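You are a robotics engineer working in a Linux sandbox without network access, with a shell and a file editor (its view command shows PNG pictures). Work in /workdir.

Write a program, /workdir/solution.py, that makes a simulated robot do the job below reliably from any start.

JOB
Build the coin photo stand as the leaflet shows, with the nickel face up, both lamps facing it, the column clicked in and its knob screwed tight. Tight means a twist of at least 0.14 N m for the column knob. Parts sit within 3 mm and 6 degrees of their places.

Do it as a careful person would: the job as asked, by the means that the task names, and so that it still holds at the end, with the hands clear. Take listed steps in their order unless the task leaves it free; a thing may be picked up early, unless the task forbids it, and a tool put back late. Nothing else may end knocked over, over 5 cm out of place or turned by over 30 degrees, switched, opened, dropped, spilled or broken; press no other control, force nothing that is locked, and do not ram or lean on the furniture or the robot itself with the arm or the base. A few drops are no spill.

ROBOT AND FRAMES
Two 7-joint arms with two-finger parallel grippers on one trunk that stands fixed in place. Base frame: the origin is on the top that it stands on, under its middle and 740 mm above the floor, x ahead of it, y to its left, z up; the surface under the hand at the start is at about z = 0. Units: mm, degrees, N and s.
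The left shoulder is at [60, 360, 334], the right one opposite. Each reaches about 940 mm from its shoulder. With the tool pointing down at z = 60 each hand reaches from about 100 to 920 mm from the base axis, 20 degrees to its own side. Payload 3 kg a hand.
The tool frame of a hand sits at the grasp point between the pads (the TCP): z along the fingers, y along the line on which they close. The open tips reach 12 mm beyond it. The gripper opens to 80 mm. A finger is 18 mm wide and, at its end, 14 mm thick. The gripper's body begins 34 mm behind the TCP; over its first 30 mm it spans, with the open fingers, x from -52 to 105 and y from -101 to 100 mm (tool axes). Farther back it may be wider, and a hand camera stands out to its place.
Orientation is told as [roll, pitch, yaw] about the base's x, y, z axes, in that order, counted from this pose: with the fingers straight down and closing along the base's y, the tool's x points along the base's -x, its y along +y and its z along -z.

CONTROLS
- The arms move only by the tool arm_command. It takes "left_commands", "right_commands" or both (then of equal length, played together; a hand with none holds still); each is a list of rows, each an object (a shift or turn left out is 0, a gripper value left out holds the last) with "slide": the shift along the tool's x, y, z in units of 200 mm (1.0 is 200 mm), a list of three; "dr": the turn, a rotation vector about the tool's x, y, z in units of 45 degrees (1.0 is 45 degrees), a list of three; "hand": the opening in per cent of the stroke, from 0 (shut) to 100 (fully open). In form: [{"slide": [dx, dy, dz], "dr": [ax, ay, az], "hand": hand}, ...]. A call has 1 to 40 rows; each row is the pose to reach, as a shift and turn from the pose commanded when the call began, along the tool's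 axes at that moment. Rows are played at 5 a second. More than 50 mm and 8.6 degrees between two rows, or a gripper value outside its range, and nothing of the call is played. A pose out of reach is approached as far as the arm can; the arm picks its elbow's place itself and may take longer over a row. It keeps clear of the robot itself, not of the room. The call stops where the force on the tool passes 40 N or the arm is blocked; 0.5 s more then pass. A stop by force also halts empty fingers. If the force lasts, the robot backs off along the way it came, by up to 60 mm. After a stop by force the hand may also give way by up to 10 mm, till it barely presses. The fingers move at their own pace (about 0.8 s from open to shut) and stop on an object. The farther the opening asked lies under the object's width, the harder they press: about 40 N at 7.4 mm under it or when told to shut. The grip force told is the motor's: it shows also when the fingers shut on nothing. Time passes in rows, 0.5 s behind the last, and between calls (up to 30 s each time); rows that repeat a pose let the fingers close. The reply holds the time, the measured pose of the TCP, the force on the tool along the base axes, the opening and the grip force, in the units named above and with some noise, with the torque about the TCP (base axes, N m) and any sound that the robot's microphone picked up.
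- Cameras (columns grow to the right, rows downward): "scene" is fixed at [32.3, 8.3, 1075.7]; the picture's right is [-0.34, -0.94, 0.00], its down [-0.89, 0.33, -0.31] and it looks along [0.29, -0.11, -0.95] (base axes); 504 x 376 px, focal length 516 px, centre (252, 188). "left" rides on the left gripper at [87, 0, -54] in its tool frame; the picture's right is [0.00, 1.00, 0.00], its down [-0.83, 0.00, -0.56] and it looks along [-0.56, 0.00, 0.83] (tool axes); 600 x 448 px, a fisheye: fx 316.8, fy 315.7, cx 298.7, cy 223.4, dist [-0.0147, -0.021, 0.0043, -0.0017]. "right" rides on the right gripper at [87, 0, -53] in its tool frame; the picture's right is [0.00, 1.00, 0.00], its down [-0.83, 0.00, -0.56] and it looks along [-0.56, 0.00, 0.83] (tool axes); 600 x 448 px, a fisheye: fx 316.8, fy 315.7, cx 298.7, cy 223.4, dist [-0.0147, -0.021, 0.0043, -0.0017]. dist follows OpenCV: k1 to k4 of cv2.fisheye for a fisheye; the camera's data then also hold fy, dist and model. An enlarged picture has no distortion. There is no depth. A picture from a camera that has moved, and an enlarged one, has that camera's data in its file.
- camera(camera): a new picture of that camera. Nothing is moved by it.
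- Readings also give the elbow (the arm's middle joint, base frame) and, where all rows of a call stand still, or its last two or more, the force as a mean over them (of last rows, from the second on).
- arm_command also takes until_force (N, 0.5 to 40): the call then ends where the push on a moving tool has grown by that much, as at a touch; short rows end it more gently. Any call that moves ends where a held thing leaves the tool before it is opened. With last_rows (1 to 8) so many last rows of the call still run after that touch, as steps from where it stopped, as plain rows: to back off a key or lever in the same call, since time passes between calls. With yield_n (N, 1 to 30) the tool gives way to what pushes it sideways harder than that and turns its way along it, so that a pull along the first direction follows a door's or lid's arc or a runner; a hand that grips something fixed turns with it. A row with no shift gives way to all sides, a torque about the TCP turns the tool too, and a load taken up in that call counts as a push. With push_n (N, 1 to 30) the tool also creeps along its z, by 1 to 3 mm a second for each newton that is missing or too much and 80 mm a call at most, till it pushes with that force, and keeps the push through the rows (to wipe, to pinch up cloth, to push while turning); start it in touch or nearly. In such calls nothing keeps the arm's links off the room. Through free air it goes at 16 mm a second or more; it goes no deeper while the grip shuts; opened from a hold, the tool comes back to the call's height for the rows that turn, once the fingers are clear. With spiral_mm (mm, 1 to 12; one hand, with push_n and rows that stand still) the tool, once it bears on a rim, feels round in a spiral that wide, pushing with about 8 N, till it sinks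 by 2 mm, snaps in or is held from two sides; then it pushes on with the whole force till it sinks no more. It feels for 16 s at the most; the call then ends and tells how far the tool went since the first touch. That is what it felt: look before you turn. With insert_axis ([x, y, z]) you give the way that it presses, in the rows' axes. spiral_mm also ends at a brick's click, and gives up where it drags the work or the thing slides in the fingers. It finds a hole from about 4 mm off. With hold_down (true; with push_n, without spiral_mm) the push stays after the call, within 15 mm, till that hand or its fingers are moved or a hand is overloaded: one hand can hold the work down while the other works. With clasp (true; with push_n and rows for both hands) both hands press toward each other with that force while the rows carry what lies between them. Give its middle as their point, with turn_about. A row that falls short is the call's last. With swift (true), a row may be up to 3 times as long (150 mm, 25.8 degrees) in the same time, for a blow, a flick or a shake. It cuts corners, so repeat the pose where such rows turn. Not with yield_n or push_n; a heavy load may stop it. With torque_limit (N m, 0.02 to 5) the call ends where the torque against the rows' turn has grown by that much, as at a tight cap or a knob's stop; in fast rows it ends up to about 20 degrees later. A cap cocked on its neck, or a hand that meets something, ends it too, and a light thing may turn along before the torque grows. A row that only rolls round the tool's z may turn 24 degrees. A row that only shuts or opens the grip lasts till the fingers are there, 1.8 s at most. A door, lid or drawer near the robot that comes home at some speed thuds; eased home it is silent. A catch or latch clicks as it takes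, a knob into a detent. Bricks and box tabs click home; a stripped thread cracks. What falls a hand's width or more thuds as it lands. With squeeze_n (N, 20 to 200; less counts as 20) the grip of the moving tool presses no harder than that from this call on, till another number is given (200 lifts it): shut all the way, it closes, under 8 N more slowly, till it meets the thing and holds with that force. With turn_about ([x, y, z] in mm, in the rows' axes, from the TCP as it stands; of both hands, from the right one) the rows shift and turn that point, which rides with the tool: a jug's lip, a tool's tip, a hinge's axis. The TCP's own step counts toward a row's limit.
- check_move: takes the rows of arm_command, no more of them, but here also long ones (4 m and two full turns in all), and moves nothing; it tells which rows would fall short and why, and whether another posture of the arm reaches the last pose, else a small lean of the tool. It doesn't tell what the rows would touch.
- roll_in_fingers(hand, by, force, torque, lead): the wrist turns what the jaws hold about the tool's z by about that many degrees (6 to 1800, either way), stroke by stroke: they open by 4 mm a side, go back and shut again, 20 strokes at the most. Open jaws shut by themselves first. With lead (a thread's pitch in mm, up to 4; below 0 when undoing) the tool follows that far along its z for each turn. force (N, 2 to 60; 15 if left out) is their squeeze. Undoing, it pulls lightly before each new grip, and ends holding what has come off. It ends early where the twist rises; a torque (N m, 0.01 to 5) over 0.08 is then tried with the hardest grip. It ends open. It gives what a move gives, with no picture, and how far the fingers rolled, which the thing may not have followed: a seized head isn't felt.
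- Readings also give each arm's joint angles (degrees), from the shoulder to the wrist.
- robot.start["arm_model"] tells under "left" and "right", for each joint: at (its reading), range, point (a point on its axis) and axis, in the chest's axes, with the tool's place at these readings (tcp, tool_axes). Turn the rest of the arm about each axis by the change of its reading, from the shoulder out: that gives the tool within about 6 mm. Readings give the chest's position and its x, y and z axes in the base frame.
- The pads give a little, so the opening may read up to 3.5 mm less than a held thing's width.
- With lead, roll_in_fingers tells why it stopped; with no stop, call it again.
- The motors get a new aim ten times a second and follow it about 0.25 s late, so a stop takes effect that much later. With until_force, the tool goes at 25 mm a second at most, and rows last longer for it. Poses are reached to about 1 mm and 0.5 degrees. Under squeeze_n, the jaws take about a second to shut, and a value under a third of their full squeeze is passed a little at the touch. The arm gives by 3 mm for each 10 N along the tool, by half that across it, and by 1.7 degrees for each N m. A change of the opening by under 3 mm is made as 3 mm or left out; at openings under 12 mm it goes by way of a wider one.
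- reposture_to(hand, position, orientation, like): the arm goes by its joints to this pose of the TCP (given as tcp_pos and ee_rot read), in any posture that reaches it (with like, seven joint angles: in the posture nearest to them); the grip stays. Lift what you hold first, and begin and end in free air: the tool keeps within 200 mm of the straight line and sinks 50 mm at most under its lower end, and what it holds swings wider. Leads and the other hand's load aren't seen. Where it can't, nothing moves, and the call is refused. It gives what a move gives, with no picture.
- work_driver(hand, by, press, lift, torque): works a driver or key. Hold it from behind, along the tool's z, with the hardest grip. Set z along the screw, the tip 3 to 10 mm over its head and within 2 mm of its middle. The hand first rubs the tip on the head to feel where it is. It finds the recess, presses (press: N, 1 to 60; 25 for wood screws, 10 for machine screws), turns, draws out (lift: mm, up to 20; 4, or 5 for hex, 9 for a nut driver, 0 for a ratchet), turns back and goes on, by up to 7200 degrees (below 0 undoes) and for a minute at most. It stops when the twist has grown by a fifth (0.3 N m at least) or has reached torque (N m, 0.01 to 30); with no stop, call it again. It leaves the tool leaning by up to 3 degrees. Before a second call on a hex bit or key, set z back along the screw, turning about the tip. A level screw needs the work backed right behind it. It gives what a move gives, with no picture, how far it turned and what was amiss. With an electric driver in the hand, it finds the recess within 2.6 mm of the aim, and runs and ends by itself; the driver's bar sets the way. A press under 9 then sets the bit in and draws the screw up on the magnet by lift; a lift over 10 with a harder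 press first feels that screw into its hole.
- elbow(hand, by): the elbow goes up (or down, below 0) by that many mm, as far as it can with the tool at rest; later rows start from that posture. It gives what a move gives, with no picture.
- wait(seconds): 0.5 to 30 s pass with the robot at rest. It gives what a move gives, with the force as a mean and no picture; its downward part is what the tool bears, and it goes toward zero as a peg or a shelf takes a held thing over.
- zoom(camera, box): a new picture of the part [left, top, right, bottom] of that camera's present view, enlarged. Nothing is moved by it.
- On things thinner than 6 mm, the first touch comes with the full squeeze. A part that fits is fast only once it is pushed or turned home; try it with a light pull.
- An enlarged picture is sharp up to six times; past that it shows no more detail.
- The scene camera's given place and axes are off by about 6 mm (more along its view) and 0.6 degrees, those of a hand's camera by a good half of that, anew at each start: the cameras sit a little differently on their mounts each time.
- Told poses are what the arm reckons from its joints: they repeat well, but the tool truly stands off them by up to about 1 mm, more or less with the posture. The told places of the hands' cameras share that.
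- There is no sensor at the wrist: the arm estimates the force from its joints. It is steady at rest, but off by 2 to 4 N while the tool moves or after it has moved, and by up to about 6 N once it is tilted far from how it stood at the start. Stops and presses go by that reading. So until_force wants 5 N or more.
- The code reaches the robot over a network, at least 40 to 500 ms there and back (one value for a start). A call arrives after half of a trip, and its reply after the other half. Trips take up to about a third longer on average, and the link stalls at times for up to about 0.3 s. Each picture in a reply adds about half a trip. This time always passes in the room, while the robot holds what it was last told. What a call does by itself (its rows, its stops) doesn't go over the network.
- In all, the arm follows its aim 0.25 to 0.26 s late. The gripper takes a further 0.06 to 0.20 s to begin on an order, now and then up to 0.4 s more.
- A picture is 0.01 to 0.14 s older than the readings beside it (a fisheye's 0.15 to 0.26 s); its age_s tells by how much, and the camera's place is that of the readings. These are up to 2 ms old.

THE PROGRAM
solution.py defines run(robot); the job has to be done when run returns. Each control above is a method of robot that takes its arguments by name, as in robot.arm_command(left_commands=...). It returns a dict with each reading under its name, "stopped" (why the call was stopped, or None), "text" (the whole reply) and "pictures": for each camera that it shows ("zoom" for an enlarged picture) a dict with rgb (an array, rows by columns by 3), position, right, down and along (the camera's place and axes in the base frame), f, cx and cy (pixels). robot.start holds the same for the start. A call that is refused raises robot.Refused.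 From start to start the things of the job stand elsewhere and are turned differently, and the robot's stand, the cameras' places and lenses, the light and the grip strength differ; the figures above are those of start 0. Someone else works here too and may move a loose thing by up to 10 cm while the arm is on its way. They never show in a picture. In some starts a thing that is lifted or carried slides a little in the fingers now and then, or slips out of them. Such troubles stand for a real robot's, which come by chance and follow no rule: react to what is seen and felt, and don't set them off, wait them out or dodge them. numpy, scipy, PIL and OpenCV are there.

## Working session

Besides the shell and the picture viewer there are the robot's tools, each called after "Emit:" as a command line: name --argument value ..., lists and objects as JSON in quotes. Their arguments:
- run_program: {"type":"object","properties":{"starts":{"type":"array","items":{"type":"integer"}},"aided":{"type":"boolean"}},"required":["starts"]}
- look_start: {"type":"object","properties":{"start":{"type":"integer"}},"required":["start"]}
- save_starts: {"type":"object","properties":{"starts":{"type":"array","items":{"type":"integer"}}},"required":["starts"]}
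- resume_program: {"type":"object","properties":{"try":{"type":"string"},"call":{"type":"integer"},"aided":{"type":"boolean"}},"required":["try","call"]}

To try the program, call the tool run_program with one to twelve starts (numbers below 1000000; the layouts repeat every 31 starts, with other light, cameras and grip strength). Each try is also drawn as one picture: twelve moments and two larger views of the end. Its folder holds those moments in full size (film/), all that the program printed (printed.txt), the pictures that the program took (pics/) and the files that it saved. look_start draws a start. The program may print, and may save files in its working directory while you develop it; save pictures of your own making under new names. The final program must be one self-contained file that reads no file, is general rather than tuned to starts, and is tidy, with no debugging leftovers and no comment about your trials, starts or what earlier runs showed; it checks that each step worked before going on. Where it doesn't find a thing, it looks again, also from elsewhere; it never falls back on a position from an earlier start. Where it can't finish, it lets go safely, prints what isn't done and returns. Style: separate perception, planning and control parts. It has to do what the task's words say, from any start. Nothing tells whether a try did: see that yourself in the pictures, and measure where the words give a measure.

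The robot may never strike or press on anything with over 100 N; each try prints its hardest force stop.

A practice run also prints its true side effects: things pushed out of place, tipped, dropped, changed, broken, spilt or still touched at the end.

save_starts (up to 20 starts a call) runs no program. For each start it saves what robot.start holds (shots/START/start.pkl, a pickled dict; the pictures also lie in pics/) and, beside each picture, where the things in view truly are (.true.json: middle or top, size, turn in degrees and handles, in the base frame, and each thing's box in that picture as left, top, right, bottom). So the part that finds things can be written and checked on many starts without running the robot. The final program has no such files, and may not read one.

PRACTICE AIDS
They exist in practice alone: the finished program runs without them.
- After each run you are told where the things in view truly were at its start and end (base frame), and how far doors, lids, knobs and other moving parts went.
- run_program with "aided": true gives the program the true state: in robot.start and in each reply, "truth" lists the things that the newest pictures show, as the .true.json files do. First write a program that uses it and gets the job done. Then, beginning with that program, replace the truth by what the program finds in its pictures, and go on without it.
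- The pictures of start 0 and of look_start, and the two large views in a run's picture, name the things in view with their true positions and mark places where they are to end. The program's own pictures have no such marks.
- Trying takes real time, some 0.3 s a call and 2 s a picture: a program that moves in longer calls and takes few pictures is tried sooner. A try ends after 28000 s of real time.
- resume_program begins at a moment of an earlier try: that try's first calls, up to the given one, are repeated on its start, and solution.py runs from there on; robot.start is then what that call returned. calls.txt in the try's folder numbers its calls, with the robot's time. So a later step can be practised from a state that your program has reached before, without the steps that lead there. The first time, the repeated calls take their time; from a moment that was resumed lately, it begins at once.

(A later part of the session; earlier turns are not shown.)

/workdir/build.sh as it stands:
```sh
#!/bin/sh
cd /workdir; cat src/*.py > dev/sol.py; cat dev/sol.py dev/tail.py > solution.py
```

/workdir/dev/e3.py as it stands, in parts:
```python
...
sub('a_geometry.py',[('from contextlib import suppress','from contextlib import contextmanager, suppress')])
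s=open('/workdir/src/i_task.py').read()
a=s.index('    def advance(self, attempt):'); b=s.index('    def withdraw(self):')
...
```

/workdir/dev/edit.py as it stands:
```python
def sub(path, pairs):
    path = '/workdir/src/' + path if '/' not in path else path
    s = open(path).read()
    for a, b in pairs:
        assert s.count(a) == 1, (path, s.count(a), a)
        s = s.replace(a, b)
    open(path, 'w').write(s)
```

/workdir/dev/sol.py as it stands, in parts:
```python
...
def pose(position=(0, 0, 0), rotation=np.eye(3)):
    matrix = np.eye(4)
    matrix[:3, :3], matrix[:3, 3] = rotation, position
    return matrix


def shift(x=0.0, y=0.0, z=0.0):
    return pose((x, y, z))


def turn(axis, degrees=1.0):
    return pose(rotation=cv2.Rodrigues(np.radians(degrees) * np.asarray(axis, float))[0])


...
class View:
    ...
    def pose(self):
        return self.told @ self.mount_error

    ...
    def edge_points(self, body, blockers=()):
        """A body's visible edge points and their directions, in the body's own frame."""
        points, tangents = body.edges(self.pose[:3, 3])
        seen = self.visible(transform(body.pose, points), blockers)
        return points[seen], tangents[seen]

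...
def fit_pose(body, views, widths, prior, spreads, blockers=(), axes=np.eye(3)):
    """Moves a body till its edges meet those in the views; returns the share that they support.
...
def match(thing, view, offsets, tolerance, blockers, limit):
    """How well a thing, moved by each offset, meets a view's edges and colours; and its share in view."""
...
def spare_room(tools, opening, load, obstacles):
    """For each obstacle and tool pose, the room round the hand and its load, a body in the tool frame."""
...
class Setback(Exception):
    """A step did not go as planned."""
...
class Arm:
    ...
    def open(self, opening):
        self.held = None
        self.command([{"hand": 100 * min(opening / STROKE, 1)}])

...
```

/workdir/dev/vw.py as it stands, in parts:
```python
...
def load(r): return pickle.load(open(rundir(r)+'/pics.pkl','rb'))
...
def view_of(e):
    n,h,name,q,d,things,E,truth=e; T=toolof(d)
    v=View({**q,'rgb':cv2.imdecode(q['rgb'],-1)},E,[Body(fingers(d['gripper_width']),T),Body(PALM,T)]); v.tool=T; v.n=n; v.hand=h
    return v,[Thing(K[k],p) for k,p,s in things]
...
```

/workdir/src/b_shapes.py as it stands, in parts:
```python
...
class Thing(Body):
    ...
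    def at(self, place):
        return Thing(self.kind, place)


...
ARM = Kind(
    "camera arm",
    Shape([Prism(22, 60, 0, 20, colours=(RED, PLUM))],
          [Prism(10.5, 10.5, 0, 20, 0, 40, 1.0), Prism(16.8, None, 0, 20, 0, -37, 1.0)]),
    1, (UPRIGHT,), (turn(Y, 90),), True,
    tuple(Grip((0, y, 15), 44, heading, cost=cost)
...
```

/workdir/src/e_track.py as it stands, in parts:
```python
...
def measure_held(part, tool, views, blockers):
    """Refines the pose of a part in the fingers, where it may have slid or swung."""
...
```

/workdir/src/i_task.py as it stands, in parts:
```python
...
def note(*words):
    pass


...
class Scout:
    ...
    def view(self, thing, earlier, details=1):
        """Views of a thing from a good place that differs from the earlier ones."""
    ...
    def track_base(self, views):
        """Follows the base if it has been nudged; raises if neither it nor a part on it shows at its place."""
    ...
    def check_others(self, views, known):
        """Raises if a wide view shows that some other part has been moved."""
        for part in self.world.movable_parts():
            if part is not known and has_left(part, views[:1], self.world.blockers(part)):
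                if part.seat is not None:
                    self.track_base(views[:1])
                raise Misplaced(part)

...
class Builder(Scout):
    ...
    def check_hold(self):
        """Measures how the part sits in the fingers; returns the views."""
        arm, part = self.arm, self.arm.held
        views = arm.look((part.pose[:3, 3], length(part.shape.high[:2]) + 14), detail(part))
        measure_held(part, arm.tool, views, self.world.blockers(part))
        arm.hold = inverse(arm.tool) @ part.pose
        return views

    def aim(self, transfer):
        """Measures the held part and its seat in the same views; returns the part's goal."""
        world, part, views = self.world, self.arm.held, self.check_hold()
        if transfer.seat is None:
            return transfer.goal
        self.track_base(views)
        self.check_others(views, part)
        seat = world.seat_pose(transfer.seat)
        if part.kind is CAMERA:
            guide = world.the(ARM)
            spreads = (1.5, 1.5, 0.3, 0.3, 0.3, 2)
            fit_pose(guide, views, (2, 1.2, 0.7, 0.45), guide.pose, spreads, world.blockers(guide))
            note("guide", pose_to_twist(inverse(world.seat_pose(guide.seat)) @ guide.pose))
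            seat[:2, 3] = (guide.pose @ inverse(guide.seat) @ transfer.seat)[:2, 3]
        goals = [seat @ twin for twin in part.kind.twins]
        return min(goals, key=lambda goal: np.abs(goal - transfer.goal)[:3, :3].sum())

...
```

```bash
cd /workdir && grep -c leant runs/045*/log.txt; grep -n -B32 -A14 "SETBACK" runs/045_start3104/log.txt | cut -c1-250
```

```text
runs/045_start3100/log.txt:0
runs/045_start3101/log.txt:0
runs/045_start3102/log.txt:0
runs/045_start3104/log.txt:0
runs/045_start3105/log.txt:0
runs/045_start3106/log.txt:0
345-366 t559 repo l  [ 331.4 -244.4  186.4] [ -4.  -2. -79.] q [46,30,21,102,-8,49,-10] w 45.1 g 0.0 F [-0.1  0.6  1.1] M [0.03 0.11 0.14] dq1  
346-367 t562 repo l  [ 226.1 -323.   146.9] [   0.  -12. -150.] q [50,42,29,93,-10,47,-72] w 45.1 g 0.0 F [-2.  -0.8  0.2] M [ 0.2  -0.11  0.04] dq1  
347-369 camera
348-   # inspect 0.81 [-0.67 -1.18 -0.49]
349-371 t567 repo l  [ 205.  -222.8  268. ] [  0. -12. -90.] q [19,15,58,122,-15,40,-4] w 45.1 g 0.0 F [-1.3  0.6  1.5] M [ 0.15 -0.28  0.  ] dq1  
350-373 camera
351-   # inspect 0.76 [-0.21 -1.11 -1.7 ]
352-   # plan [ 204.81 -335.45   15.23] [-0.24 -0.    0.97] left 44.83 20.26 45.0 [550. 120.  20.]
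353-375 t579 arm_ l commands=1 [ 204.9 -222.9  267.9] [  0. -12. -90.] w 57.0 g 0.1 F [-1.4  0.5  1.3] M [ 0.14 -0.3   0.  ]   
354-376 t581 repo l  [390.9 -35.5 307.2] [  8.   2. -78.] q [24,-5,28,128,-7,55,-22] w 57.0 g 0.0 F [0.4 0.2 1.9] M [ 0.    0.19 -0.13] dq1  
355-377 t583 repo l  [432.7 170.4 394.6] [  0.   0. -67.] q [26,-25,0,135,0,70,-40] w 57.0 g 0.1 F [-0.1  1.4  1. ] M [-0.05 -0.13 -0.06] dq0  
356-378 t586 repo l  [530.8  27.4 348.4] [  24.   32. -118.] q [29,-2,14,125,-48,49,-52] w 57.0 g 0.0 F [1.5 1.4 1.4] M [-0.14  0.62 -0.11] dq2  
357-379 t588 repo l  [ 431.2 -200.3  239.9] [  7.  50. 161.] q [34,20,23,116,-97,27,-64] w 57.0 g 0.1 F [0.9 1.9 2.5] M [ 0.11  0.63 -0.11] dq1  
358-380 t590 repo l  [ 197.5 -275.6  112.3] [-10.  44.  80.] q [36,43,37,107,-145,6,-77] w 57.0 g 0.1 F [ 1.   1.4 -0.4] M [ 0.05  0.24 -0.06] dq1  
359-381 t591 repo l  [ 197.1 -275.6   52.7] [-10.  44.  80.] q [35,52,39,104,-151,11,-76] w 57.0 g 0.1 F [-0.7  1.2  1.1] M [0.   0.02 0.12] dq0  
360-383 camera
361-   # inspect 0.75 [0.66 0.73 0.13]
362-385 t595 arm_ l commands=1 [ 197.  -275.6   48.2] [-10.  44.  80.] w 57.0 g 0.1 F [ 0.3 -0.1  1.9] M [0.2  0.07 0.1 ]   
363-386 t596 arm_ l commands=5 il_force=10 [ 200.3 -275.6   23.4] [-10.  44.  80.] w 57.0 g 0.1 F [0.5 0.4 0.7] M [-0.01  0.05  0.08]   
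364-387 t598 arm_ l commands=4 queeze_n=40.0 [ 200.4 -275.4   23.1] [-10.  44.  80.] w 45.1 g 41.7 F [1.  1.1 0.1] M [-0.15 -0.02 -0.08]   
365-388 t601 arm_ l commands=7 [ 200.7 -275.4   53.5] [-10.  44.  80.] w 45.1 g 42.0 F [ 0.1  0.9 -0.6] M [ 0.15  0.12 -0.24]   
366-389 t602 arm_ l commands=1 [ 200.6 -274.8   83.7] [-10.  44.  80.] w 45.1 g 42.1 F [ 0.4  1.  -0.1] M [ 0.06  0.17 -0.17]   
367-390 t604 repo l  [ 201.2 -274.5  213.1] [-9. 44. 80.] q [50,27,20,107,-130,-8,-79] w 45.1 g 41.6 F [ 1.5 -0.4 -0.5] M [ 0.24  0.41 -0.1 ] dq2  
368-391 t606 repo l  [ 465.2 -183.6  348.3] [  30.   48. -174.] q [39,10,12,116,-88,18,-58] w 45.1 g 41.5 F [2.8 3.1 1.2] M [-0.17  0.65 -0.42] dq1  
369-392 t609 repo l  [571.9  88.3 402.6] [ 36.  18. -96.] q [28,-8,6,126,-44,43,-40] w 45.1 g 41.0 F [-0.8  2.   2.6] M [-0.16  0.35 -0.04] dq1  
370-393 t611 repo l  [463.8 250.8 394.7] [  0.  -0. -37.] q [16,-25,0,135,0,70,-21] w 45.1 g 42.1 F [-1.   0.5  1.4] M [ 0.15 -0.1  -0.08] dq1  
371-394 t613 repo l  [544.9 198.  237.2] [-15.  17.   6.] q [6,7,6,124,21,63,8] w 45.1 g 41.1 F [-1.2  0.6 -0.9] M [ 0.06 -0.17  0.18] dq0  
372-395 t615 repo l  [576.8 173.7  45.9] [ 0. 45. 64.] q [-3,38,12,113,44,55,38] w 45.1 g 41.6 F [1.1 1.3 0.3] M [0.02 0.07 0.06] dq0  
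373-397 camera
374-   # held 0.36 [  6.26  -0.53  -3.63   1.39 -22.37  -0.59]
375-400 t621 arm_ l commands=7 [576.9 173.9  26.9] [ 0. 64. 63.] w 45.1 g 41.9 F [-13.2   3.6  35.2] M [ 2.   -1.09  0.65]   
376-401 t622 arm_ l commands=3 [577.4 173.8  27. ] [-0. 64. 63.] w 45.1 g 41.8 F [ 0.2 -0.3  0.1] M [ 0.23 -0.03  0.03]  STOP stops so far: 1, the hardest at 50 N stopped in row 2 (left hand): the force on the tool passed its limit at 50 N (the readi
377:   # SETBACK the hand met something
378-   # == camera arm 1
379-403 t625 arm_ l commands=5 [576.7 174.   51.7] [ 0. 64. 63.] w 45.1 g 41.1 F [-0.1  1.2 -2.4] M [-0.13  0.03  0.04]   stops so far: 1, the hardest at 50 N
380-405 camera
381-   # held 0.45 [-0.98 -0.    0.76  1.85  7.61 -0.25]
382-408 t634 repo l  [576.  173.7 111.5] [ 0. 64. 63.] q [-12,38,16,109,48,75,36] w 45.1 g 41.3 F [ 1.1  1.4 -0.9] M [0.1  0.09 0.06] dq0  stops so far: 1, the hardest at 50 N
383-409 t636 repo l  [524.  190.1 143.9] [-0. 21.  5.] q [0,18,18,124,3,58,21] w 45.1 g 42.2 F [-1.2 -1.6 -0.2] M [ 0.19 -0.14 -0.14] dq0  stops so far: 1, the hardest at 50 N
384-410 t638 repo l  [514.7 142.8 240.4] [ 29.   3. -56.] q [10,-3,21,139,-42,41,6] w 45.1 g 41.6 F [-0.3  1.8  0.3] M [-0.29  0.24  0.02] dq0  stops so far: 1, the hardest at 50 N
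385-411 t640 repo l  [408.1  52.7 305.1] [  50.   29. -117.] q [20,-23,24,154,-86,24,-8] w 45.1 g 41.2 F [3.3 2.6 2. ] M [-0.19  0.8  -0.25] dq1  stops so far: 1, the hardest at 50 N
386-412 t642 repo l  [258.6  69.2 272.5] [  2.  60. 148.] q [32,-43,25,170,-132,7,-23] w 45.1 g 41.6 F [4.  2.7 3.4] M [ 0.28  0.87 -0.15] dq0  stops so far: 1, the hardest at 50 N
387-413 t644 repo l  [284.3  65.4 167.3] [ -1.  59. 148.] q [34,-15,27,169,-140,34,-13] w 45.1 g 41.0 F [1.3 0.7 2.2] M [0.12 0.67 0.07] dq2  stops so far: 1, the hardest at 50 N
388-414 t646 repo l  [258.2  68.8  62.1] [  2.  60. 148.] q [40,13,25,168,-147,63,-4] w 45.1 g 41.4 F [2.2 1.1 2.2] M [ 0.33  0.74 -0.1 ] dq0  stops so far: 1, the hardest at 50 N
389-416 camera
390-   # held 0.82 [-2.6   1.26  3.68  3.58 12.86 -0.85]
391-419 t651 arm_ l commands=4 [259.1  70.6  43.3] [  4.  47. 146.] w 45.1 g 41.2 F [1.6 2.2 0.8] M [ 0.01  0.59 -0.17]   stops so far: 1, the hardest at 50 N
```

```bash
cd /workdir && cat src/e_track.py; cd dev; export OMP_NUM_THREADS=1; python3 vw.py 045_start3104 397 398 399 416 417 418
```

```text
# ======================================================================================
# Perception: measuring things from near
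# ======================================================================================

GRAZING = 0.25      # the sine of the angle under which a glossy face shows its surroundings


def same_poses(thing):
    """The poses that all describe a thing as it lies."""
    ends = [thing.pose]
    if thing.kind.reversible:
        ends.append(thing.pose @ about(thing.shape.centre, turn(Y, 180)))
    return [end @ twin for end in ends for twin in thing.kind.twins]


def settled(thing):
    """The nearest pose in which a thing rests flat on the table or on a board."""
    kind = thing.kind
    place, rest = min(itertools.product(same_poses(thing), kind.rests + kind.rare_rests),
                      key=lambda pair: angle_between(pair[0][2, :3], pair[1][2, :3]))
    rotation = align(place[:3, :3] @ rest[2, :3], Z) @ pose(rotation=place[:3, :3])
    flat = min((resting(kind, rotation, thing.centre, floor) for floor in (0, BOARD_TOP)),
               key=lambda flat: abs(transform(flat, kind.shape.centre)[2] - thing.centre[2]))
    return flat @ inverse(place) @ thing.pose


def is_flat(thing, lean=9):
    flat = thing.at(settled(thing))
    return angle_between(flat.pose[2, :3], thing.pose[2, :3]) < lean and abs(flat.centre[2] - thing.centre[2]) < 5


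def unroll(thing):
    """Turns a round thing about its axis till its x lies level."""
    if thing.kind.round and abs(thing.pose[2, 2]) < 0.999:
        thing.pose = thing.pose @ turn(Z, np.degrees(np.arctan2(-thing.pose[2, 0], thing.pose[2, 1] + 1e-9)))


def sunk(thing, blockers):
    """How deep a thing's model reaches into the table or into the body of another thing."""
    corners = transform(thing.pose, thing.shape.vertices)
    gaps = [body.shape.solids[0].distance(transform(inverse(body.pose), corners)) for body in blockers]
    return -np.min([corners[:, 2], *gaps])


def unlikely(thing, blockers):
    """How much it counts against a pose that the thing sinks into others or leans on nothing."""
    skin = transform(thing.pose, thing.shape.skin[0])
    afloat = 0 if is_flat(thing) else min([12] + [body.distance(skin).min() for body in blockers])
    return 0.04 * max(1, sunk(thing, blockers)) + 0.015 * max(0, afloat - 3)


def leaning_fits(thing, views, blockers):
    """Fits of a thing that start from leaning it in all directions, each with its support."""
    flat = thing.at(settled(thing))
    for lean, heading in itertools.product((13, 27), range(0, 360, 60)):
        trial = thing.at(about(flat.centre, turn(turn(Z, heading)[:3, 0], lean)) @ flat.pose)
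        trial.pose = pose(thing.centre - trial.centre) @ trial.pose
        yield fit_pose(trial, views, (4, 2.5, 1.5, 1, 0.6), trial.pose, (6, 6, 6, 8, 8, 8), blockers) - 0.03, trial


def measure(thing, views, blockers):
    """Refines a loose thing's pose; returns the share of its edges that the views support."""
    free = thing.at(thing.pose)
    tried = [(fit_pose(free, views, (1.8, 1, 0.6), thing.pose, (3, 3, 2, 4, 4, 8), blockers), free)]
    for flat in map(settled, filter(is_flat, (thing, free))):
        level = thing.at(flat)
        support = fit_pose(level, views, (3, 1.8, 1, 0.6), flat, (20, 20, 0.2, 0.05, 0.05, 20), blockers)
        tried.append((support + 0.05, level))
    if ranked(tried)[0][0] < 0.65:
        tried += leaning_fits(thing, views[:4], blockers)
    support, best = max(tried, key=lambda entry: entry[0] - unlikely(entry[1], blockers))
    thing.pose = best.pose
    return support


def panel_evidence(lamp, views, blockers):
    """Above zero if a lamp's bright panel is where its model has it, below if it is on the other side."""
    face = np.array([(x, 8.6, z) for x in spread(-12, 12, 6) for z in spread(30, 64, 6)])
    evidence = 0.0
    for side, place in ((1, lamp.pose), (-1, lamp.pose @ turn(Z, 180))):
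        points = transform(place, face)
        for view in views:
            seen = view.visible(points, blockers)
            facing = unit(view.pose[:3, 3] - points.mean(0)) @ place[:3, 1] - GRAZING
            if view.distortion is not None and facing > 0 and seen.any():
                shade = np.median(shades(255 * view.sample(view.rgb, view.project(points[seen]))), 0) - view.wood
                between = -0.9 + 0.65 * max(0, place[2, 1])     # a face that looks up gets more light
                evidence += side * facing * seen.mean() * np.clip((shade[2] - between) / 0.3, -1, 1)
    return evidence


def circle_shown(view, face, radius):
    """Above zero if a view shows a circle of this radius in the middle of a face, else below."""
    points, tangents = Prism(radius, None, 0, 0).outline(1)
    offsets = np.array([[(x, y, 0)] for x in spread(-4, 4, 0.5) for y in spread(-4, 4, 0.5)])
    ways = view.project(transform(face, points + 0.1 * tangents)) - view.project(transform(face, points))
    pixels = view.project(transform(face, points + offsets))
    return view.sample(view.edge_map(8), pixels, headings_of(ways)).mean(1).max() - 0.58


def coin_shown(view, face, radius):
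    """Above zero if the disc in the middle of a face shines like the coin, below if it is its black backing."""
    circles = (transform(face, Prism(radius + more, None, 0, 0).outline(1)[0]) for more in (-4, 2))
    disc, rim = (np.median(view.sample(view.rgb, view.project(circle)).mean(1)) + 1e-3 for circle in circles)
    return np.log(disc / rim / 0.28)


def mark_evidence(part, views, blockers):
    """Above zero if a round part's marked face is where its model has it, below if it is the other one."""
    (radius, marked), shown = part.kind.mark, coin_shown if part.kind is CAPSULE else circle_shown
    evidence = 0.0
    for view in views:
        to_eye = view.pose[:3, 3] - part.centre
        facing, pixels_per_mm = unit(to_eye) @ part.pose[:3, 2], view.focal[0] / length(to_eye)
        face = part.pose @ shift(z=part.shape.high[2] * (facing > 0))
        mark = transform(face, Prism(radius, None, 0, 0).outline(1)[0])
        if pixels_per_mm > 4 and abs(facing) > 0.45 and view.visible(mark, blockers).mean() > 0.9:
            evidence += marked * facing * shown(view, face, radius)
    return evidence


def orient(part, views, blockers):
    """Turns a part's model round if its faces show that it lies the other way."""
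    if part.kind is LAMP and panel_evidence(part, views, blockers) < -0.05:
        part.pose = part.pose @ turn(Z, 180)
    if part.kind.mark and mark_evidence(part, views, blockers) < 0:
        note("turned over", part.kind.name)
        part.pose = part.pose @ about(part.shape.centre, ON_HEAD)


def measure_held(part, tool, views, blockers):
    """Refines the pose of a part in the fingers, where it may have slid or swung."""
    slides = [pose(way * turn(Y, heading)[:3, 2]) for way in (4, 9, 15) for heading in range(-80, 81, 40)]
    swings = [shift(z=2) @ turn(Y, angle) for angle in (0, 8, -8, 18, -18)]
    tried = []
    for slip, sway in (*((slide, 0.3) for slide in (np.eye(4), *slides)), *((swing, 3) for swing in swings)):
        trial = part.at(tool @ slip @ inverse(tool) @ part.pose)
        spreads = (2, 1, 2, 0.7, sway, 0.7)
        support = fit_pose(trial, views, (2, 1.2, 0.7, 0.45), trial.pose, spreads, blockers, tool[:3, :3])
        edges = sum(len(view.edge_points(trial, blockers)[0]) for view in views)
        tried.append((np.sqrt(edges) * (support - 0.35 - 0.04 * bool(tried)), trial.pose))
    note("held", support_in_place(part.at(ranked(tried)[0][1]), views, blockers), pose_to_twist(inverse(tool) @ ranked(tried)[0][1] @ inverse(part.pose) @ tool))
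    part.pose = ranked(tried)[0][1]


def measure_base(base, views, blockers):
    """Refines the pose of the base, which stands flat on the table; returns its support."""
    level = pose(base.pose[:3, 3] * (1, 1, 0), (align(base.pose[:3, 2], Z) @ base.pose)[:3, :3])
    tried = []
    for widths in ((3, 1.8, 1, 0.5), (12, 8, 5, 3, 1.8, 1, 0.5)):
        trial = base.at(base.pose)
        support = fit_pose(trial, views, widths, level, (widths[0], widths[0], 0.3, 0.08, 0.08, 3), blockers)
        tried.append((support - 0.08 * bool(tried), trial.pose))
    support, base.pose = ranked(tried)[0]
    return support


def find_at_seat(kind, goal, views, blockers):
    """The part that the views show in a seat or on the way down to it, or None."""
    tried = []
    for height in np.linspace(0, kind.entry, 3 + kind.entry // 20):
        trial = Thing(kind, shift(z=height) @ goal)
        support = fit_pose(trial, views, (3, 1.8, 1, 0.5), trial.pose, (0.4, 0.4, 4, 1, 1, 2), blockers)
        tried.append((support - 0.04 * bool(tried), trial))
    support, part = ranked(tried)[0]
    note("seated", support, pose_to_twist(inverse(goal) @ part.pose))
    orient(part, views, blockers)
    return part if support > 0.5 and part.pose[2, 3] > goal[2, 3] - 4 else None


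def is_home(part, goal):
    """Whether a part is at its goal, all the way down and turned the right way."""
    off = pose_to_twist(inverse(goal) @ part.pose)
    return length(off[:2]) < 3 and off[2] < 3 and length(off[3:]) < 6


def support_in_place(thing, views, blockers):
    """The share of a thing's edges that the views support at the place where it is taken to be."""
    return fit_pose(thing.at(thing.pose), views, (3, 1.8, 1), thing.pose, (2, 2, 1, 1, 1, 2), blockers)


def has_left(thing, views, blockers):
    """Whether the views that show a thing's place well agree that it isn't there."""
    views = [view for view in views if length(view.pose[:3, 3] - thing.centre) < 420
             and len(view.edge_points(thing, blockers)[0]) > 0.6 * len(thing.edges(view.pose[:3, 3])[0])]
    return bool(views) and all(support_in_place(thing, [view], blockers) < 0.3 for view in views)
```

View /workdir/dev/m.png

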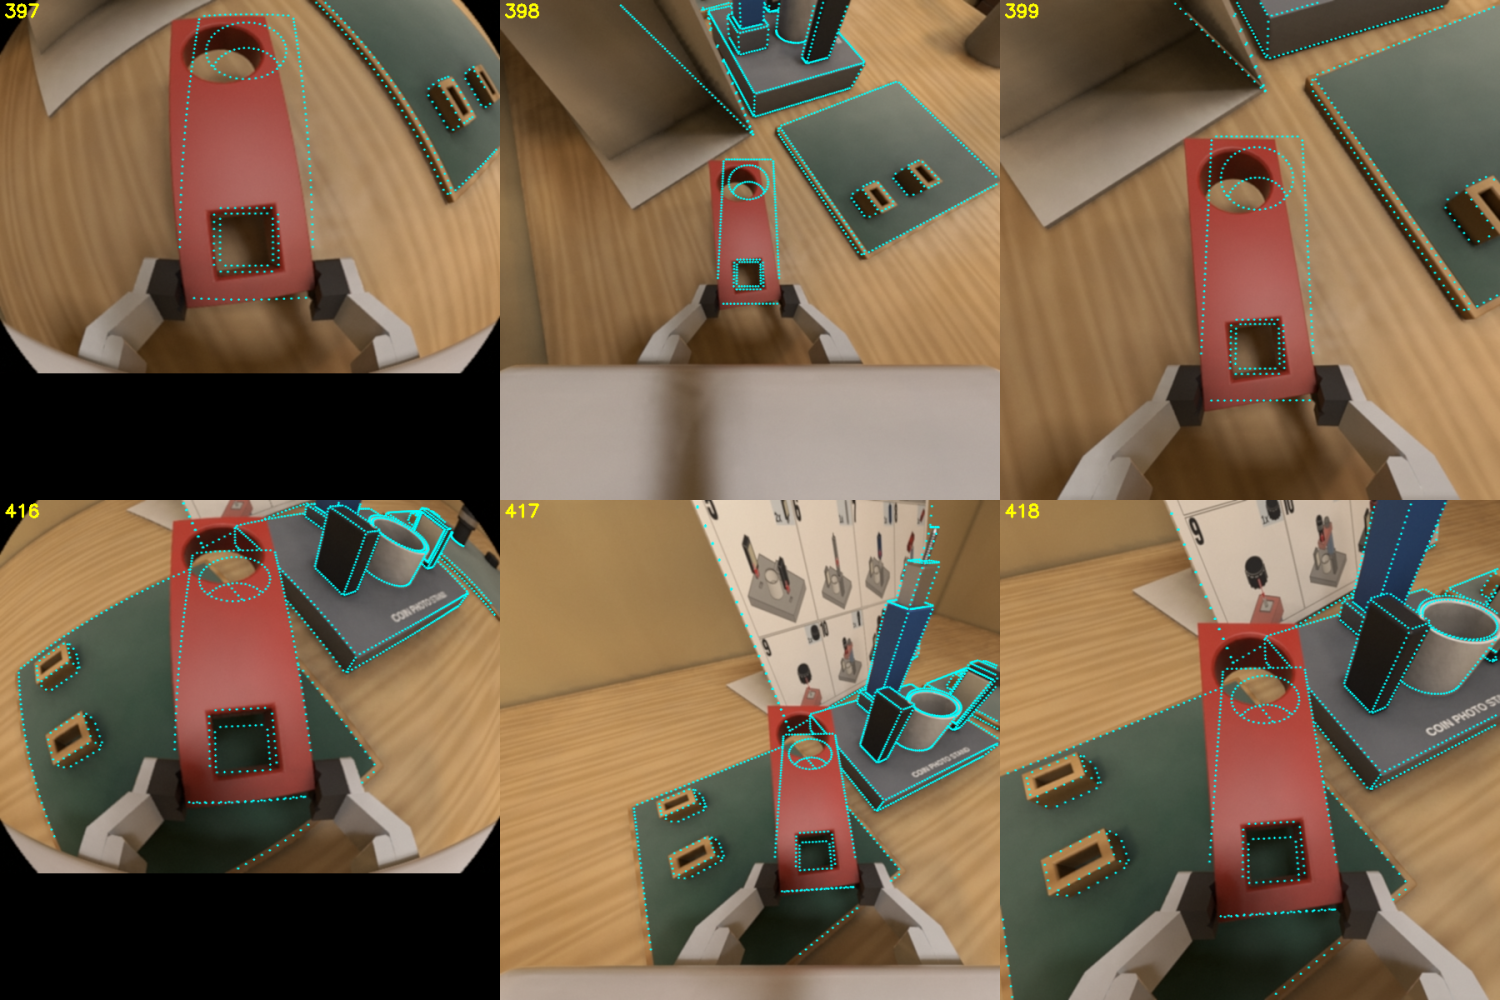

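```bash
cd /workdir && sed -n 120,216p src/c_view.py; python3 - <<'E'
import glob,re
rows=[]
for f in sorted(glob.glob('runs/0[34][0-9]_*/log.txt')):
    if int(f[5:8])<34: continue
    step=None; n=None
    for l in open(f):
        if '# ==' in l: step=l[8:].strip()
        if l.strip().endswith('camera') and l[0].isdigit(): n=l.split()[0]
        m=re.match(r'\s+# held (\S+) \[(.*)\]',l)
        if m: rows.append((float(m[1]),f[5:-8],n,step,m[2]))
print(len(rows))
for r in sorted(rows)[:30]: print(*r)
E
```

```text
        points, tangents = body.edges(self.pose[:3, 3])
        seen = self.visible(transform(body.pose, points), blockers)
        return points[seen], tangents[seen]

    def find_edges(self, points, tangents, width):
        """Looks across each expected edge for a real one within about `width` mm.

        Returns the direction of the search, the distance found along it, how well an edge
        shows there (0 to 1) and the size of a pixel in mm.
        """
        across = unit(cross(points - self.pose[:3, 3], tangents))
        pixels = self.project(points)
        along = unit(self.project(points + 0.1 * tangents) - pixels)
        normal = along[:, ::-1] * (1, -1)
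        scale = np.sum((self.project(points + 0.1 * across) - pixels) * normal, axis=1) / 0.1
        normal, scale = normal * np.sign(scale)[:, None], np.abs(scale) + 1e-6
        width_px = max(width * np.median(scale), 0.8)
        step = max(0.8, width_px / 4)
        level = min(int(np.log2(step / 0.8)), len(self.pyramid) - 1)
        steps = np.arange(-int(2.5 * width_px / step) - 2, int(2.5 * width_px / step) + 3) * step
        profile = 0
        for slide in np.arange(-2, 3) * 1.3 * step:
            grid = (pixels + slide * along)[:, None] + steps[:, None] * normal[:, None]
            profile = profile + cv2.remap(self.pyramid[level], (grid / 2 ** level).astype(np.float32),
                                          None, cv2.INTER_LINEAR, borderMode=cv2.BORDER_REPLICATE)
        slope = length(profile[:, 2:] - profile[:, :-2]) / 5
        before, peak, after = slope[:, :-2], slope[:, 1:-1], slope[:, 2:]
        is_peak = (peak > before) & (peak >= after)
        bend = np.where(is_peak, before - 2 * peak + after, -1)
        where = steps[2:-2] + is_peak * step * (before - after) / (2 * bend)
        weights = is_peak * peak ** 2 / (peak ** 2 + 0.12 ** 2) * np.exp(-(where / width_px) ** 2 / 2)
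        offsets = (weights ** 2 * where).sum(1) / ((weights ** 2).sum(1) + 1e-9) / scale
        return across, offsets, weights.max(1), 1 / scale


def edge_equations(view, body, edges, width, frame):
    """The normal equations for the twist, in `frame`, that brings a body onto a view's edges."""
    points, tangents = transform(body.pose, edges[0]), edges[1] @ body.pose[:3, :3].T
    if len(points) == 0:
        return np.zeros((0, 6)), np.zeros(0), np.zeros(0), np.zeros(0)
    across, offsets, strength, pixel = view.find_edges(points, tangents, width)
    across = across @ frame[:3, :3]
    lever = np.radians(cross(transform(inverse(frame), points), across))
    weights = strength / (0.3 ** 2 + (0.6 * pixel) ** 2 + (0.5 * width) ** 2) / 4
    return np.hstack([across, lever]), offsets, weights, strength


def fit_pose(body, views, widths, prior, spreads, blockers=(), axes=np.eye(3)):
    """Moves a body till its edges meet those in the views; returns the share that they support.

    `prior` is the expected pose and `spreads` how far it may be off, along and about `axes`.
    """
    stiffness = np.diag(1 / np.square(spreads))
    if body.kind.round:
        stiffness[3:, 3:] += 100 * np.outer(prior[:3, 2] @ axes, prior[:3, 2] @ axes)
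    strengths = [np.zeros(0)]
    for width in widths:
        edges = [view.edge_points(body, blockers) for view in views]
        for _ in range(3):
            frame = pose(body.centre, axes)
            back = pose_to_twist(inverse(frame) @ prior @ inverse(body.pose) @ frame)
            matrix, vector, strengths = stiffness.copy(), stiffness @ back, [np.zeros(0)]
            for view, seen in zip(views, edges):
                rows, offsets, weights, strength = edge_equations(view, body, seen, width, frame)
                matrix += rows.T @ (rows * weights[:, None])
                vector += rows.T @ (offsets * weights)
                strengths.append(strength)
            twist = np.linalg.solve(matrix, vector)
            body.pose = frame @ twist_to_pose(twist) @ inverse(frame) @ body.pose
            if np.abs(twist).max() < 0.04 * width:
                break
    strengths = np.concatenate(strengths)
    return strengths.sum() / (len(strengths) + 10)


def calibrate(base, views, widths, blockers=()):
    """Finds how the cameras sit on their mounts, and the base's pose, from views of the base."""
    errors = list({id(view.mount_error): view.mount_error for view in views}.values())
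    spreads = np.concatenate([(50, 50, 0.3, 0.05, 0.05, 20), *[(3, 3, 6, 0.4, 0.4, 0.4)] * len(errors)])
    stiffness = 1 / np.square(spreads)
    for width in np.repeat(widths, 2):
        frame = pose(base.centre)
        level = pose(base.pose[:3, 3] * (1, 1, 0), (align(base.pose[:3, 2], Z) @ base.pose)[:3, :3])
        back = [pose_to_twist(inverse(frame) @ level @ inverse(base.pose) @ frame)]
        back += [-pose_to_twist(error) for error in errors]
        matrix, vector = np.diag(stiffness), stiffness * np.concatenate(back)
        for view in views:
            edges = view.edge_points(base, blockers)
            rows, offsets, weights, _ = edge_equations(view, base, edges, width, frame)
            own = -edge_equations(view, base, edges, width, view.pose)[0]
            rows = np.hstack([rows, *(own * (error is view.mount_error) for error in errors)])
            matrix += rows.T @ (rows * weights[:, None])
            vector += rows.T @ (offsets * weights)
        first, *others = np.linalg.solve(matrix, vector).reshape(-1, 6)
        base.pose = frame @ twist_to_pose(first) @ inverse(frame) @ base.pose
        for error, twist in zip(errors, others):
            error[:] = error @ twist_to_pose(twist)
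905
0.36 045_start3104 397 camera arm 0   6.26  -0.53  -3.63   1.39 -22.37  -0.59
0.45 045_start3104 405 camera arm 1 -0.98 -0.    0.76  1.85  7.61 -0.25
0.54 034_start62 349 column 0 -0.63  0.16  0.76  0.01 -0.07 -0.01
0.6 034_start45 329 column 0  0.53  0.37  0.72  0.01 -0.21 -0.03
0.61 034_start62 100 coin stage 0 -0.01 -0.39 -0.22 -0.39  0.01  0.  
0.61 034_start62 354 column 0  0.28  0.32 -0.15  0.05 -0.1   0.02
0.62 034_start63 483 knob 0  0.71  0.46  0.07 -0.06 -0.12 -0.01
0.64 034_start45 334 column 0  0.12 -0.01 -0.45  0.05 -0.21 -0.04
0.64 034_start46 660 knob 0 -1.36  0.05  1.07 -0.22  0.11  0.06
0.65 034_start64 455 knob 0  0.28  0.5   0.52 -0.08 -0.12 -0.  
0.66 034_start62 174 diffuser tube 0 -0.66 -0.03  0.47  0.07  0.29 -0.  
0.66 034_start64 460 knob 0 -0.1  -0.18 -0.35 -0.04 -0.07 -0.  
0.66 034_start64 468 knob 0  0.59 -0.19 -0.27 -0.1  -0.07 -0.  
0.66 045_start3100 351 column 0 -0.76 -0.38  0.76  0.07 -0.18  0.12
0.67 034_start63 511 knob 1 -0.3  -0.05 -0.4  -0.04 -0.21 -0.  
0.67 040_start19 609 knob 2 -0.02 -0.24  0.53  0.23  2.52 -0.3 
0.68 034_start44 199 diffuser tube 0  0.02  0.66 -0.1   0.03  0.21 -0.  
0.68 034_start62 95 coin stage 0 -0.44 -0.04  2.23 -0.53  0.13  0.  
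0.68 034_start63 134 nickel capsule 0 -0.   -0.39  0.06 -0.12  0.09 -0.  
0.68 034_start63 318 column 0 -1.21  1.41 -0.06  0.26  0.04 -0.01
0.68 034_start63 516 knob 1  0.42  0.   -0.33  0.01 -0.22 -0.  
0.68 040_start18 435 column 0 -0.04 -0.22 -0.27  0.11 -0.15  0.03
0.69 034_start44 446 knob 0  0.39  0.1  -0.26 -0.09 -0.11  0.  
0.69 034_start46 688 knob 1  0.36  0.14 -0.46  0.1  -0.18 -0.  
0.69 034_start46 701 knob 1  1.19  0.18 -0.06 -0.01 -0.1  -0.  
0.69 034_start62 179 diffuser tube 0 -0.27  0.1   0.14  0.03  0.13 -0.  
0.69 034_start63 163 diffuser tube 0 -0.46 -0.43 -0.1   0.09  0.32  0.  
0.69 034_start63 168 diffuser tube 0 -0.39  0.14  0.24 -0.07  0.15  0.  
0.69 034_start63 98 coin stage 0  0.1  -0.59 -0.12  0.11  0.13 -0.  
0.69 040_start18 440 column 0  0.12 -0.01  0.01 -0.   -0.06  0.01
```

```bash
cd /workdir/dev && export OMP_NUM_THREADS=1 && python3 - <<'E'
from edit import sub
sub('e_track.py',[('''    """Refines the pose of a part in the fingers, where it may have slid or swung."""
    slides = [pose(way * turn(Y, heading)[:3, 2]) for way in (4, 9, 15) for heading in range(-80, 81, 40)]
    swings = [shift(z=2) @ turn(Y, angle) for angle in (0, 8, -8, 18, -18)]
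    tried = []
    for slip, sway in (*((slide, 0.3) for slide in (np.eye(4), *slides)), *((swing, 3) for swing in swings)):
        trial = part.at(tool @ slip @ inverse(tool) @ part.pose)
        spreads = (2, 1, 2, 0.7, sway, 0.7)
        support = fit_pose(trial, views, (2, 1.2, 0.7, 0.45), trial.pose, spreads, blockers, tool[:3, :3])
        edges = sum(len(view.edge_points(trial, blockers)[0]) for view in views)
        tried.append((np.sqrt(edges) * (support - 0.35 - 0.04 * bool(tried)), trial.pose))
''','''    """Refines the pose of a part in the fingers, where it may have slid or swung, or sit askew."""
    def fit(slip, sways=(0.7, 0.3, 0.7), doubt=0.04):
        trial = part.at(tool @ slip @ inverse(tool) @ part.pose)
        support = fit_pose(trial, views, (2, 1.2, 0.7, 0.45), trial.pose, (2, 1, 2, *sways), blockers, tool[:3, :3])
        edges = sum(len(view.edge_points(trial, blockers)[0]) for view in views)
        return np.sqrt(edges) * (support - 0.35 - doubt), trial.pose, support

    tried = [fit(np.eye(4), doubt=0)]
    tried += [fit(pose(way * turn(Y, heading)[:3, 2])) for way in (4, 9, 15) for heading in range(-80, 81, 40)]
    tried += [fit(shift(z=2) @ turn(Y, angle), (0.7, 3, 0.7)) for angle in (0, 8, -8, 18, -18)]
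    if max(support for _, _, support in tried) < 0.6:
        tried += [fit(turn(turn(Y, heading)[:3, 2], 6), (3, 3, 3)) for heading in range(0, 360, 45)]
''')])
sub('i_task.py',[('''        world, part, views = self.world, self.arm.held, self.check_hold()
        if transfer.seat is None:
            return transfer.goal
        self.track_base(views)
        self.check_others(views, part)
''','''        arm, part, views = self.arm, self.arm.held, self.check_hold()
        goal = transfer.goal if transfer.seat is None else self.locate_seat(transfer, views)
        tool, obstacles = goal @ inverse(arm.hold), self.world.obstacles(arm.side, part)
        note("room", spare_room(tool[None], arm.opening, None, obstacles).min())
        if spare_room(tool[None], arm.opening, None, obstacles).min() < -5:
            raise Setback(f"the {part.kind.name} has shifted too far in the fingers")
        return goal

    def locate_seat(self, transfer, views):
        """The pose that the held part is to have in its seat, as some views show that."""
        world, part = self.world, self.arm.held
        self.track_base(views)
        self.check_others(views, part)
''')])
E
grep -n "def ranked" -A3 ../src/*.py; ../build.sh; cat > t40.py <<'E'
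from vw import *
sol.note=lambda *w: print(*w)
P={e[0]:e for e in load('045_start3104')}
for ns in ((397,398,399),):
    V=[view_of(P[n]) for n in ns]; th=V[0][1]; V=[v for v,_ in V]
    part=[t for t in th if t.kind is ARM][0]
    t=time.time(); measure_held(part,V[0].tool,V,[t.bulk for t in th if t is not part]); print(time.time()-t)
E
python3 t40.py
```

```text
../src/d_detect.py:111:def ranked(scored):
../src/d_detect.py-112-    return sorted(scored, key=lambda entry: -entry[0])
../src/d_detect.py-113-
../src/d_detect.py-114-
held 0.7818307427780894 [-1.77  2.23  0.59 10.11  0.63 -0.24]
1.3353421688079834
```

Emit:
run_program --starts '[3104,3107,3108,3109,3110,3111]'

```text
start 3104: the program ran to its end; ended at 1059 s after 583 calls; force stops 0; side effects: none; picture: runs/046_start3104/film.png
truly, at the start (base frame, mm): photo stand base middle [365.0, -139.0, 20.0], turned -95.0 degrees; coin stage middle [275.0, 40.0, 18.0], turned -90.0 degrees; nickel capsule middle [202.0, 227.0, 5.0], turned -147.0 degrees; diffuser tube middle [350.0, 24.0, 28.0], turned -146.0 degrees; plug-in lamp middle [339.0, 258.0, 8.0], turned -40.0 degrees; plug-in lamp middle [427.0, 147.0, 44.0], turned -178.0 degrees; height spacer middle [264.0, -316.0, 46.0], turned -173.0 degrees; camera arm middle [205.0, -335.0, 16.0], turned 4.0 degrees; macro camera middle [355.0, -445.0, 49.0], turned 6.0 degrees; square column middle [405.0, -355.0, 80.0], turned -90.0 degrees; column knob middle [284.0, -510.0, 18.0], turned -13.0 degrees; photo stand leaflet middle [612.0, -205.0, 133.0], turned -78.0 degrees; stage parts board middle [335.0, 95.0, 11.0], turned -90.0 degrees; camera parts board middle [335.0, -420.0, 14.0], turned -90.0 degrees
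truly, at the end (base frame, mm): photo stand base middle [365.0, -139.0, 20.0], turned -95.0 degrees; coin stage middle [343.0, -137.0, 28.0], turned 146.0 degrees; nickel capsule middle [344.0, -137.0, 39.0], turned -2.0 degrees; diffuser tube middle [343.0, -137.0, 44.0], turned -135.0 degrees; plug-in lamp middle [348.0, -71.0, 46.0], turned -5.0 degrees; plug-in lamp middle [337.0, -203.0, 46.0], turned 176.0 degrees; height spacer middle [419.0, -144.0, 78.0], turned 175.0 degrees; camera arm middle [380.0, -140.0, 125.0], turned -96.0 degrees; macro camera middle [343.0, -136.0, 130.0], turned 17.0 degrees; square column middle [419.0, -144.0, 78.0], turned 175.0 degrees; column knob middle [419.0, -144.0, 146.0], turned -62.0 degrees
Trying again: the diffuser tube is not where it was.
The stand is built.

start 3107: the program ran to its end; ended at 875 s after 547 calls; force stops 0; side effects: none; picture: runs/046_start3107/film.png
truly, at the start (base frame, mm): photo stand base middle [309.0, 40.0, 20.0], turned 25.0 degrees; coin stage middle [275.0, 240.0, 18.0], turned -90.0 degrees; nickel capsule middle [253.0, 357.0, 13.0], turned 145.0 degrees; diffuser tube middle [385.0, 240.0, 28.0], turned -90.0 degrees; plug-in lamp middle [229.0, 409.0, 36.0], turned 8.0 degrees; plug-in lamp middle [405.0, 389.0, 44.0], turned 170.0 degrees; height spacer middle [443.0, -253.0, 46.0], turned 65.0 degrees; camera arm middle [250.0, -151.0, 18.0], turned 63.0 degrees; macro camera middle [308.0, -295.0, 49.0], turned -116.0 degrees; square column middle [405.0, -155.0, 80.0], turned -90.0 degrees; photo stand leaflet middle [619.0, -3.0, 133.0], turned -93.0 degrees; stage parts board middle [335.0, 295.0, 11.0], turned -90.0 degrees; camera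 parts board middle [335.0, -220.0, 14.0], turned -90.0 degrees
truly, at the end (base frame, mm): photo stand base middle [309.0, 40.0, 20.0], turned 25.0 degrees; coin stage middle [319.0, 20.0, 28.0], turned 85.0 degrees; nickel capsule middle [318.0, 20.0, 39.0], turned -175.0 degrees; diffuser tube middle [319.0, 20.0, 44.0], turned -50.0 degrees; plug-in lamp middle [259.0, -8.0, 46.0], turned 115.0 degrees; plug-in lamp middle [378.0, 49.0, 46.0], turned -65.0 degrees; height spacer middle [286.0, 90.0, 78.0], turned -155.0 degrees; camera arm middle [302.0, 54.0, 125.0], turned 25.0 degrees; macro camera middle [317.0, 21.0, 130.0], turned 59.0 degrees; column knob middle [285.0, 90.0, 146.0], turned -74.0 degrees
The stand is built.

start 3108: the program ran to its end; ended at 888 s after 518 calls; force stops 0; side effects: none; picture: runs/046_start3108/film.png
truly, at the start (base frame, mm): photo stand base middle [320.0, 67.0, 20.0], turned -175.0 degrees; coin stage middle [236.0, 221.0, 18.0], turned 59.0 degrees; nickel capsule middle [243.0, 315.0, 13.0], turned 45.0 degrees; diffuser tube middle [356.0, 277.0, 28.0], turned -169.0 degrees; plug-in lamp middle [261.0, 419.0, 36.0], turned 3.0 degrees; plug-in lamp middle [310.0, 192.0, 44.0], turned 154.0 degrees; height spacer middle [160.0, -81.0, 38.0], turned 180.0 degrees; camera arm middle [318.0, -130.0, 18.0], turned 177.0 degrees; macro camera middle [349.0, -308.0, 49.0], turned 60.0 degrees; square column middle [405.0, -155.0, 80.0], turned -90.0 degrees; column knob middle [242.0, -308.0, 18.0], turned -14.0 degrees; stage parts board middle [335.0, 295.0, 11.0], turned -90.0 degrees; photo stand leaflet middle [628.0, 51.0, 133.0], turned -83.0 degrees; camera parts board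 middle [335.0, -220.0, 14.0], turned -90.0 degrees
truly, at the end (base frame, mm): photo stand base middle [320.0, 67.0, 20.0], turned -175.0 degrees; coin stage middle [318.0, 90.0, 28.0], turned 20.0 degrees; nickel capsule middle [318.0, 89.0, 39.0], turned -40.0 degrees; diffuser tube middle [318.0, 90.0, 44.0], turned 121.0 degrees; plug-in lamp middle [252.0, 84.0, 46.0], turned 95.0 degrees; plug-in lamp middle [384.0, 95.0, 46.0], turned -85.0 degrees; height spacer middle [325.0, 12.0, 78.0], turned -175.0 degrees; camera arm middle [322.0, 52.0, 125.0], turned -176.0 degrees; macro camera middle [319.0, 89.0, 130.0], turned 94.0 degrees; column knob middle [325.0, 13.0, 146.0], turned 36.0 degrees
Trying again: the camera arm is not where it was.
The stand is built.

start 3109: the program ran to its end; ended at 1023 s after 629 calls; force stops 0; side effects: none; picture: runs/046_start3109/film.png
truly, at the start (base frame, mm): photo stand base middle [356.0, 47.0, 20.0], turned 72.0 degrees; coin stage middle [278.0, 264.0, 18.0], turned -48.0 degrees; nickel capsule middle [217.0, 383.0, 10.0], turned 44.0 degrees; diffuser tube middle [363.0, 246.0, 28.0], turned -173.0 degrees; plug-in lamp middle [320.0, 453.0, 8.0], turned -162.0 degrees; plug-in lamp middle [382.0, 367.0, 44.0], turned -10.0 degrees; height spacer middle [499.0, -232.0, 16.0], turned 16.0 degrees; camera arm middle [330.0, -190.0, 18.0], turned 0.0 degrees; macro camera middle [408.0, -319.0, 49.0], turned 11.0 degrees; square column middle [405.0, -155.0, 80.0], turned -90.0 degrees; column knob middle [232.0, -242.0, 18.0], turned -2.0 degrees; photo stand leaflet middle [622.0, 2.0, 133.0], turned -82.0 degrees; camera parts board middle [335.0, -220.0, 14.0],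 turned -90.0 degrees; stage parts board middle [335.0, 295.0, 11.0], turned -90.0 degrees
truly, at the end (base frame, mm): photo stand base middle [356.0, 47.0, 20.0], turned 72.0 degrees; coin stage middle [377.0, 40.0, 28.0], turned -7.0 degrees; nickel capsule middle [377.0, 41.0, 39.0], turned 158.0 degrees; diffuser tube middle [377.0, 40.0, 44.0], turned -12.0 degrees; plug-in lamp middle [398.0, 103.0, 46.0], turned -19.0 degrees; plug-in lamp middle [356.0, -23.0, 46.0], turned 162.0 degrees; height spacer middle [304.0, 64.0, 78.0], turned 162.0 degrees; camera arm middle [341.0, 51.0, 125.0], turned 71.0 degrees; macro camera middle [376.0, 39.0, 130.0], turned 8.0 degrees; column knob middle [304.0, 64.0, 146.0], turned 131.0 degrees
Trying again: the spacer is not where it was.
The stand is built.

start 3110: the program ran to its end; ended at 1136 s after 618 calls; force stops 0; side effects: none; picture: runs/046_start3110/film.png
truly, at the start (base frame, mm): photo stand base middle [273.0, -163.0, 20.0], turned -85.0 degrees; coin stage middle [246.0, 70.0, 18.0], turned -54.0 degrees; nickel capsule middle [320.0, 229.0, 5.0], turned -79.0 degrees; diffuser tube middle [347.0, 33.0, 28.0], turned 79.0 degrees; plug-in lamp middle [208.0, 196.0, 36.0], turned -10.0 degrees; plug-in lamp middle [506.0, 140.0, 8.0], turned -109.0 degrees; height spacer middle [504.0, -443.0, 16.0], turned 0.0 degrees; camera arm middle [321.0, -426.0, 18.0], turned 11.0 degrees; macro camera middle [354.0, -534.0, 49.0], turned 122.0 degrees; square column middle [388.0, -377.0, 80.0], turned -79.0 degrees; column knob middle [225.0, -525.0, 18.0], turned -96.0 degrees; photo stand leaflet middle [624.0, -150.0, 133.0], turned -94.0 degrees; camera parts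 board middle [331.0, -455.0, 14.0], turned -79.0 degrees; stage parts board middle [335.0, 95.0, 11.0], turned -90.0 degrees
truly, at the end (base frame, mm): photo stand base middle [273.0, -163.0, 20.0], turned -86.0 degrees; coin stage middle [251.0, -165.0, 28.0], turned 71.0 degrees; nickel capsule middle [251.0, -166.0, 39.0], turned -174.0 degrees; diffuser tube middle [252.0, -165.0, 44.0], turned -92.0 degrees; plug-in lamp middle [256.0, -230.0, 46.0], turned -176.0 degrees; plug-in lamp middle [246.0, -99.0, 46.0], turned 5.0 degrees; height spacer middle [327.0, -159.0, 78.0], turned -86.0 degrees; camera arm middle [288.0, -162.0, 125.0], turned -86.0 degrees; macro camera middle [251.0, -164.0, 130.0], turned -173.0 degrees; square column middle [328.0, -159.0, 78.0], turned -86.0 degrees; column knob middle [328.0, -159.0, 146.0], turned 59.0 degrees
The stand is built.

start 3111: the program ran to its end; ended at 1083 s after 685 calls; force stops 0; side effects: none; picture: runs/046_start3111/film.png
truly, at the start (base frame, mm): photo stand base middle [324.0, -67.0, 20.0], turned -161.0 degrees; coin stage middle [306.0, 128.0, 18.0], turned -177.0 degrees; nickel capsule middle [294.0, 289.0, 13.0], turned -174.0 degrees; diffuser tube middle [385.0, 140.0, 28.0], turned -90.0 degrees; plug-in lamp middle [219.0, 332.0, 36.0], turned -104.0 degrees; plug-in lamp middle [392.0, 359.0, 18.0], turned 97.0 degrees; height spacer middle [400.0, -379.0, 46.0], turned -76.0 degrees; camera arm middle [271.0, -280.0, 18.0], turned -74.0 degrees; macro camera middle [332.0, -423.0, 49.0], turned 47.0 degrees; square column middle [403.0, -253.0, 80.0], turned -91.0 degrees; column knob middle [235.0, -418.0, 18.0], turned 80.0 degrees; photo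 stand leaflet middle [611.0, -95.0, 133.0], turned -89.0 degrees; camera parts board middle [331.0, -317.0, 14.0], turned -91.0 degrees; stage parts board middle [335.0, 195.0, 11.0], turned -90.0 degrees
truly, at the end (base frame, mm): photo stand base middle [324.0, -67.0, 20.0], turned -161.0 degrees; coin stage middle [316.0, -47.0, 28.0], turned -8.0 degrees; nickel capsule middle [316.0, -47.0, 39.0], turned 70.0 degrees; diffuser tube middle [316.0, -47.0, 44.0], turned -85.0 degrees; plug-in lamp middle [378.0, -25.0, 46.0], turned -71.0 degrees; plug-in lamp middle [254.0, -69.0, 46.0], turned 109.0 degrees; height spacer middle [342.0, -120.0, 78.0], turned -161.0 degrees; camera arm middle [329.0, -81.0, 125.0], turned -162.0 degrees; macro camera middle [318.0, -47.0, 130.0], turned 52.0 degrees; column knob middle [342.0, -119.0, 146.0], turned -140.0 degrees
Trying again: the coin stage is not where it was.
Trying again: the knob is not where it was.
Trying again: the knob is not where it was.
The stand is built.
```

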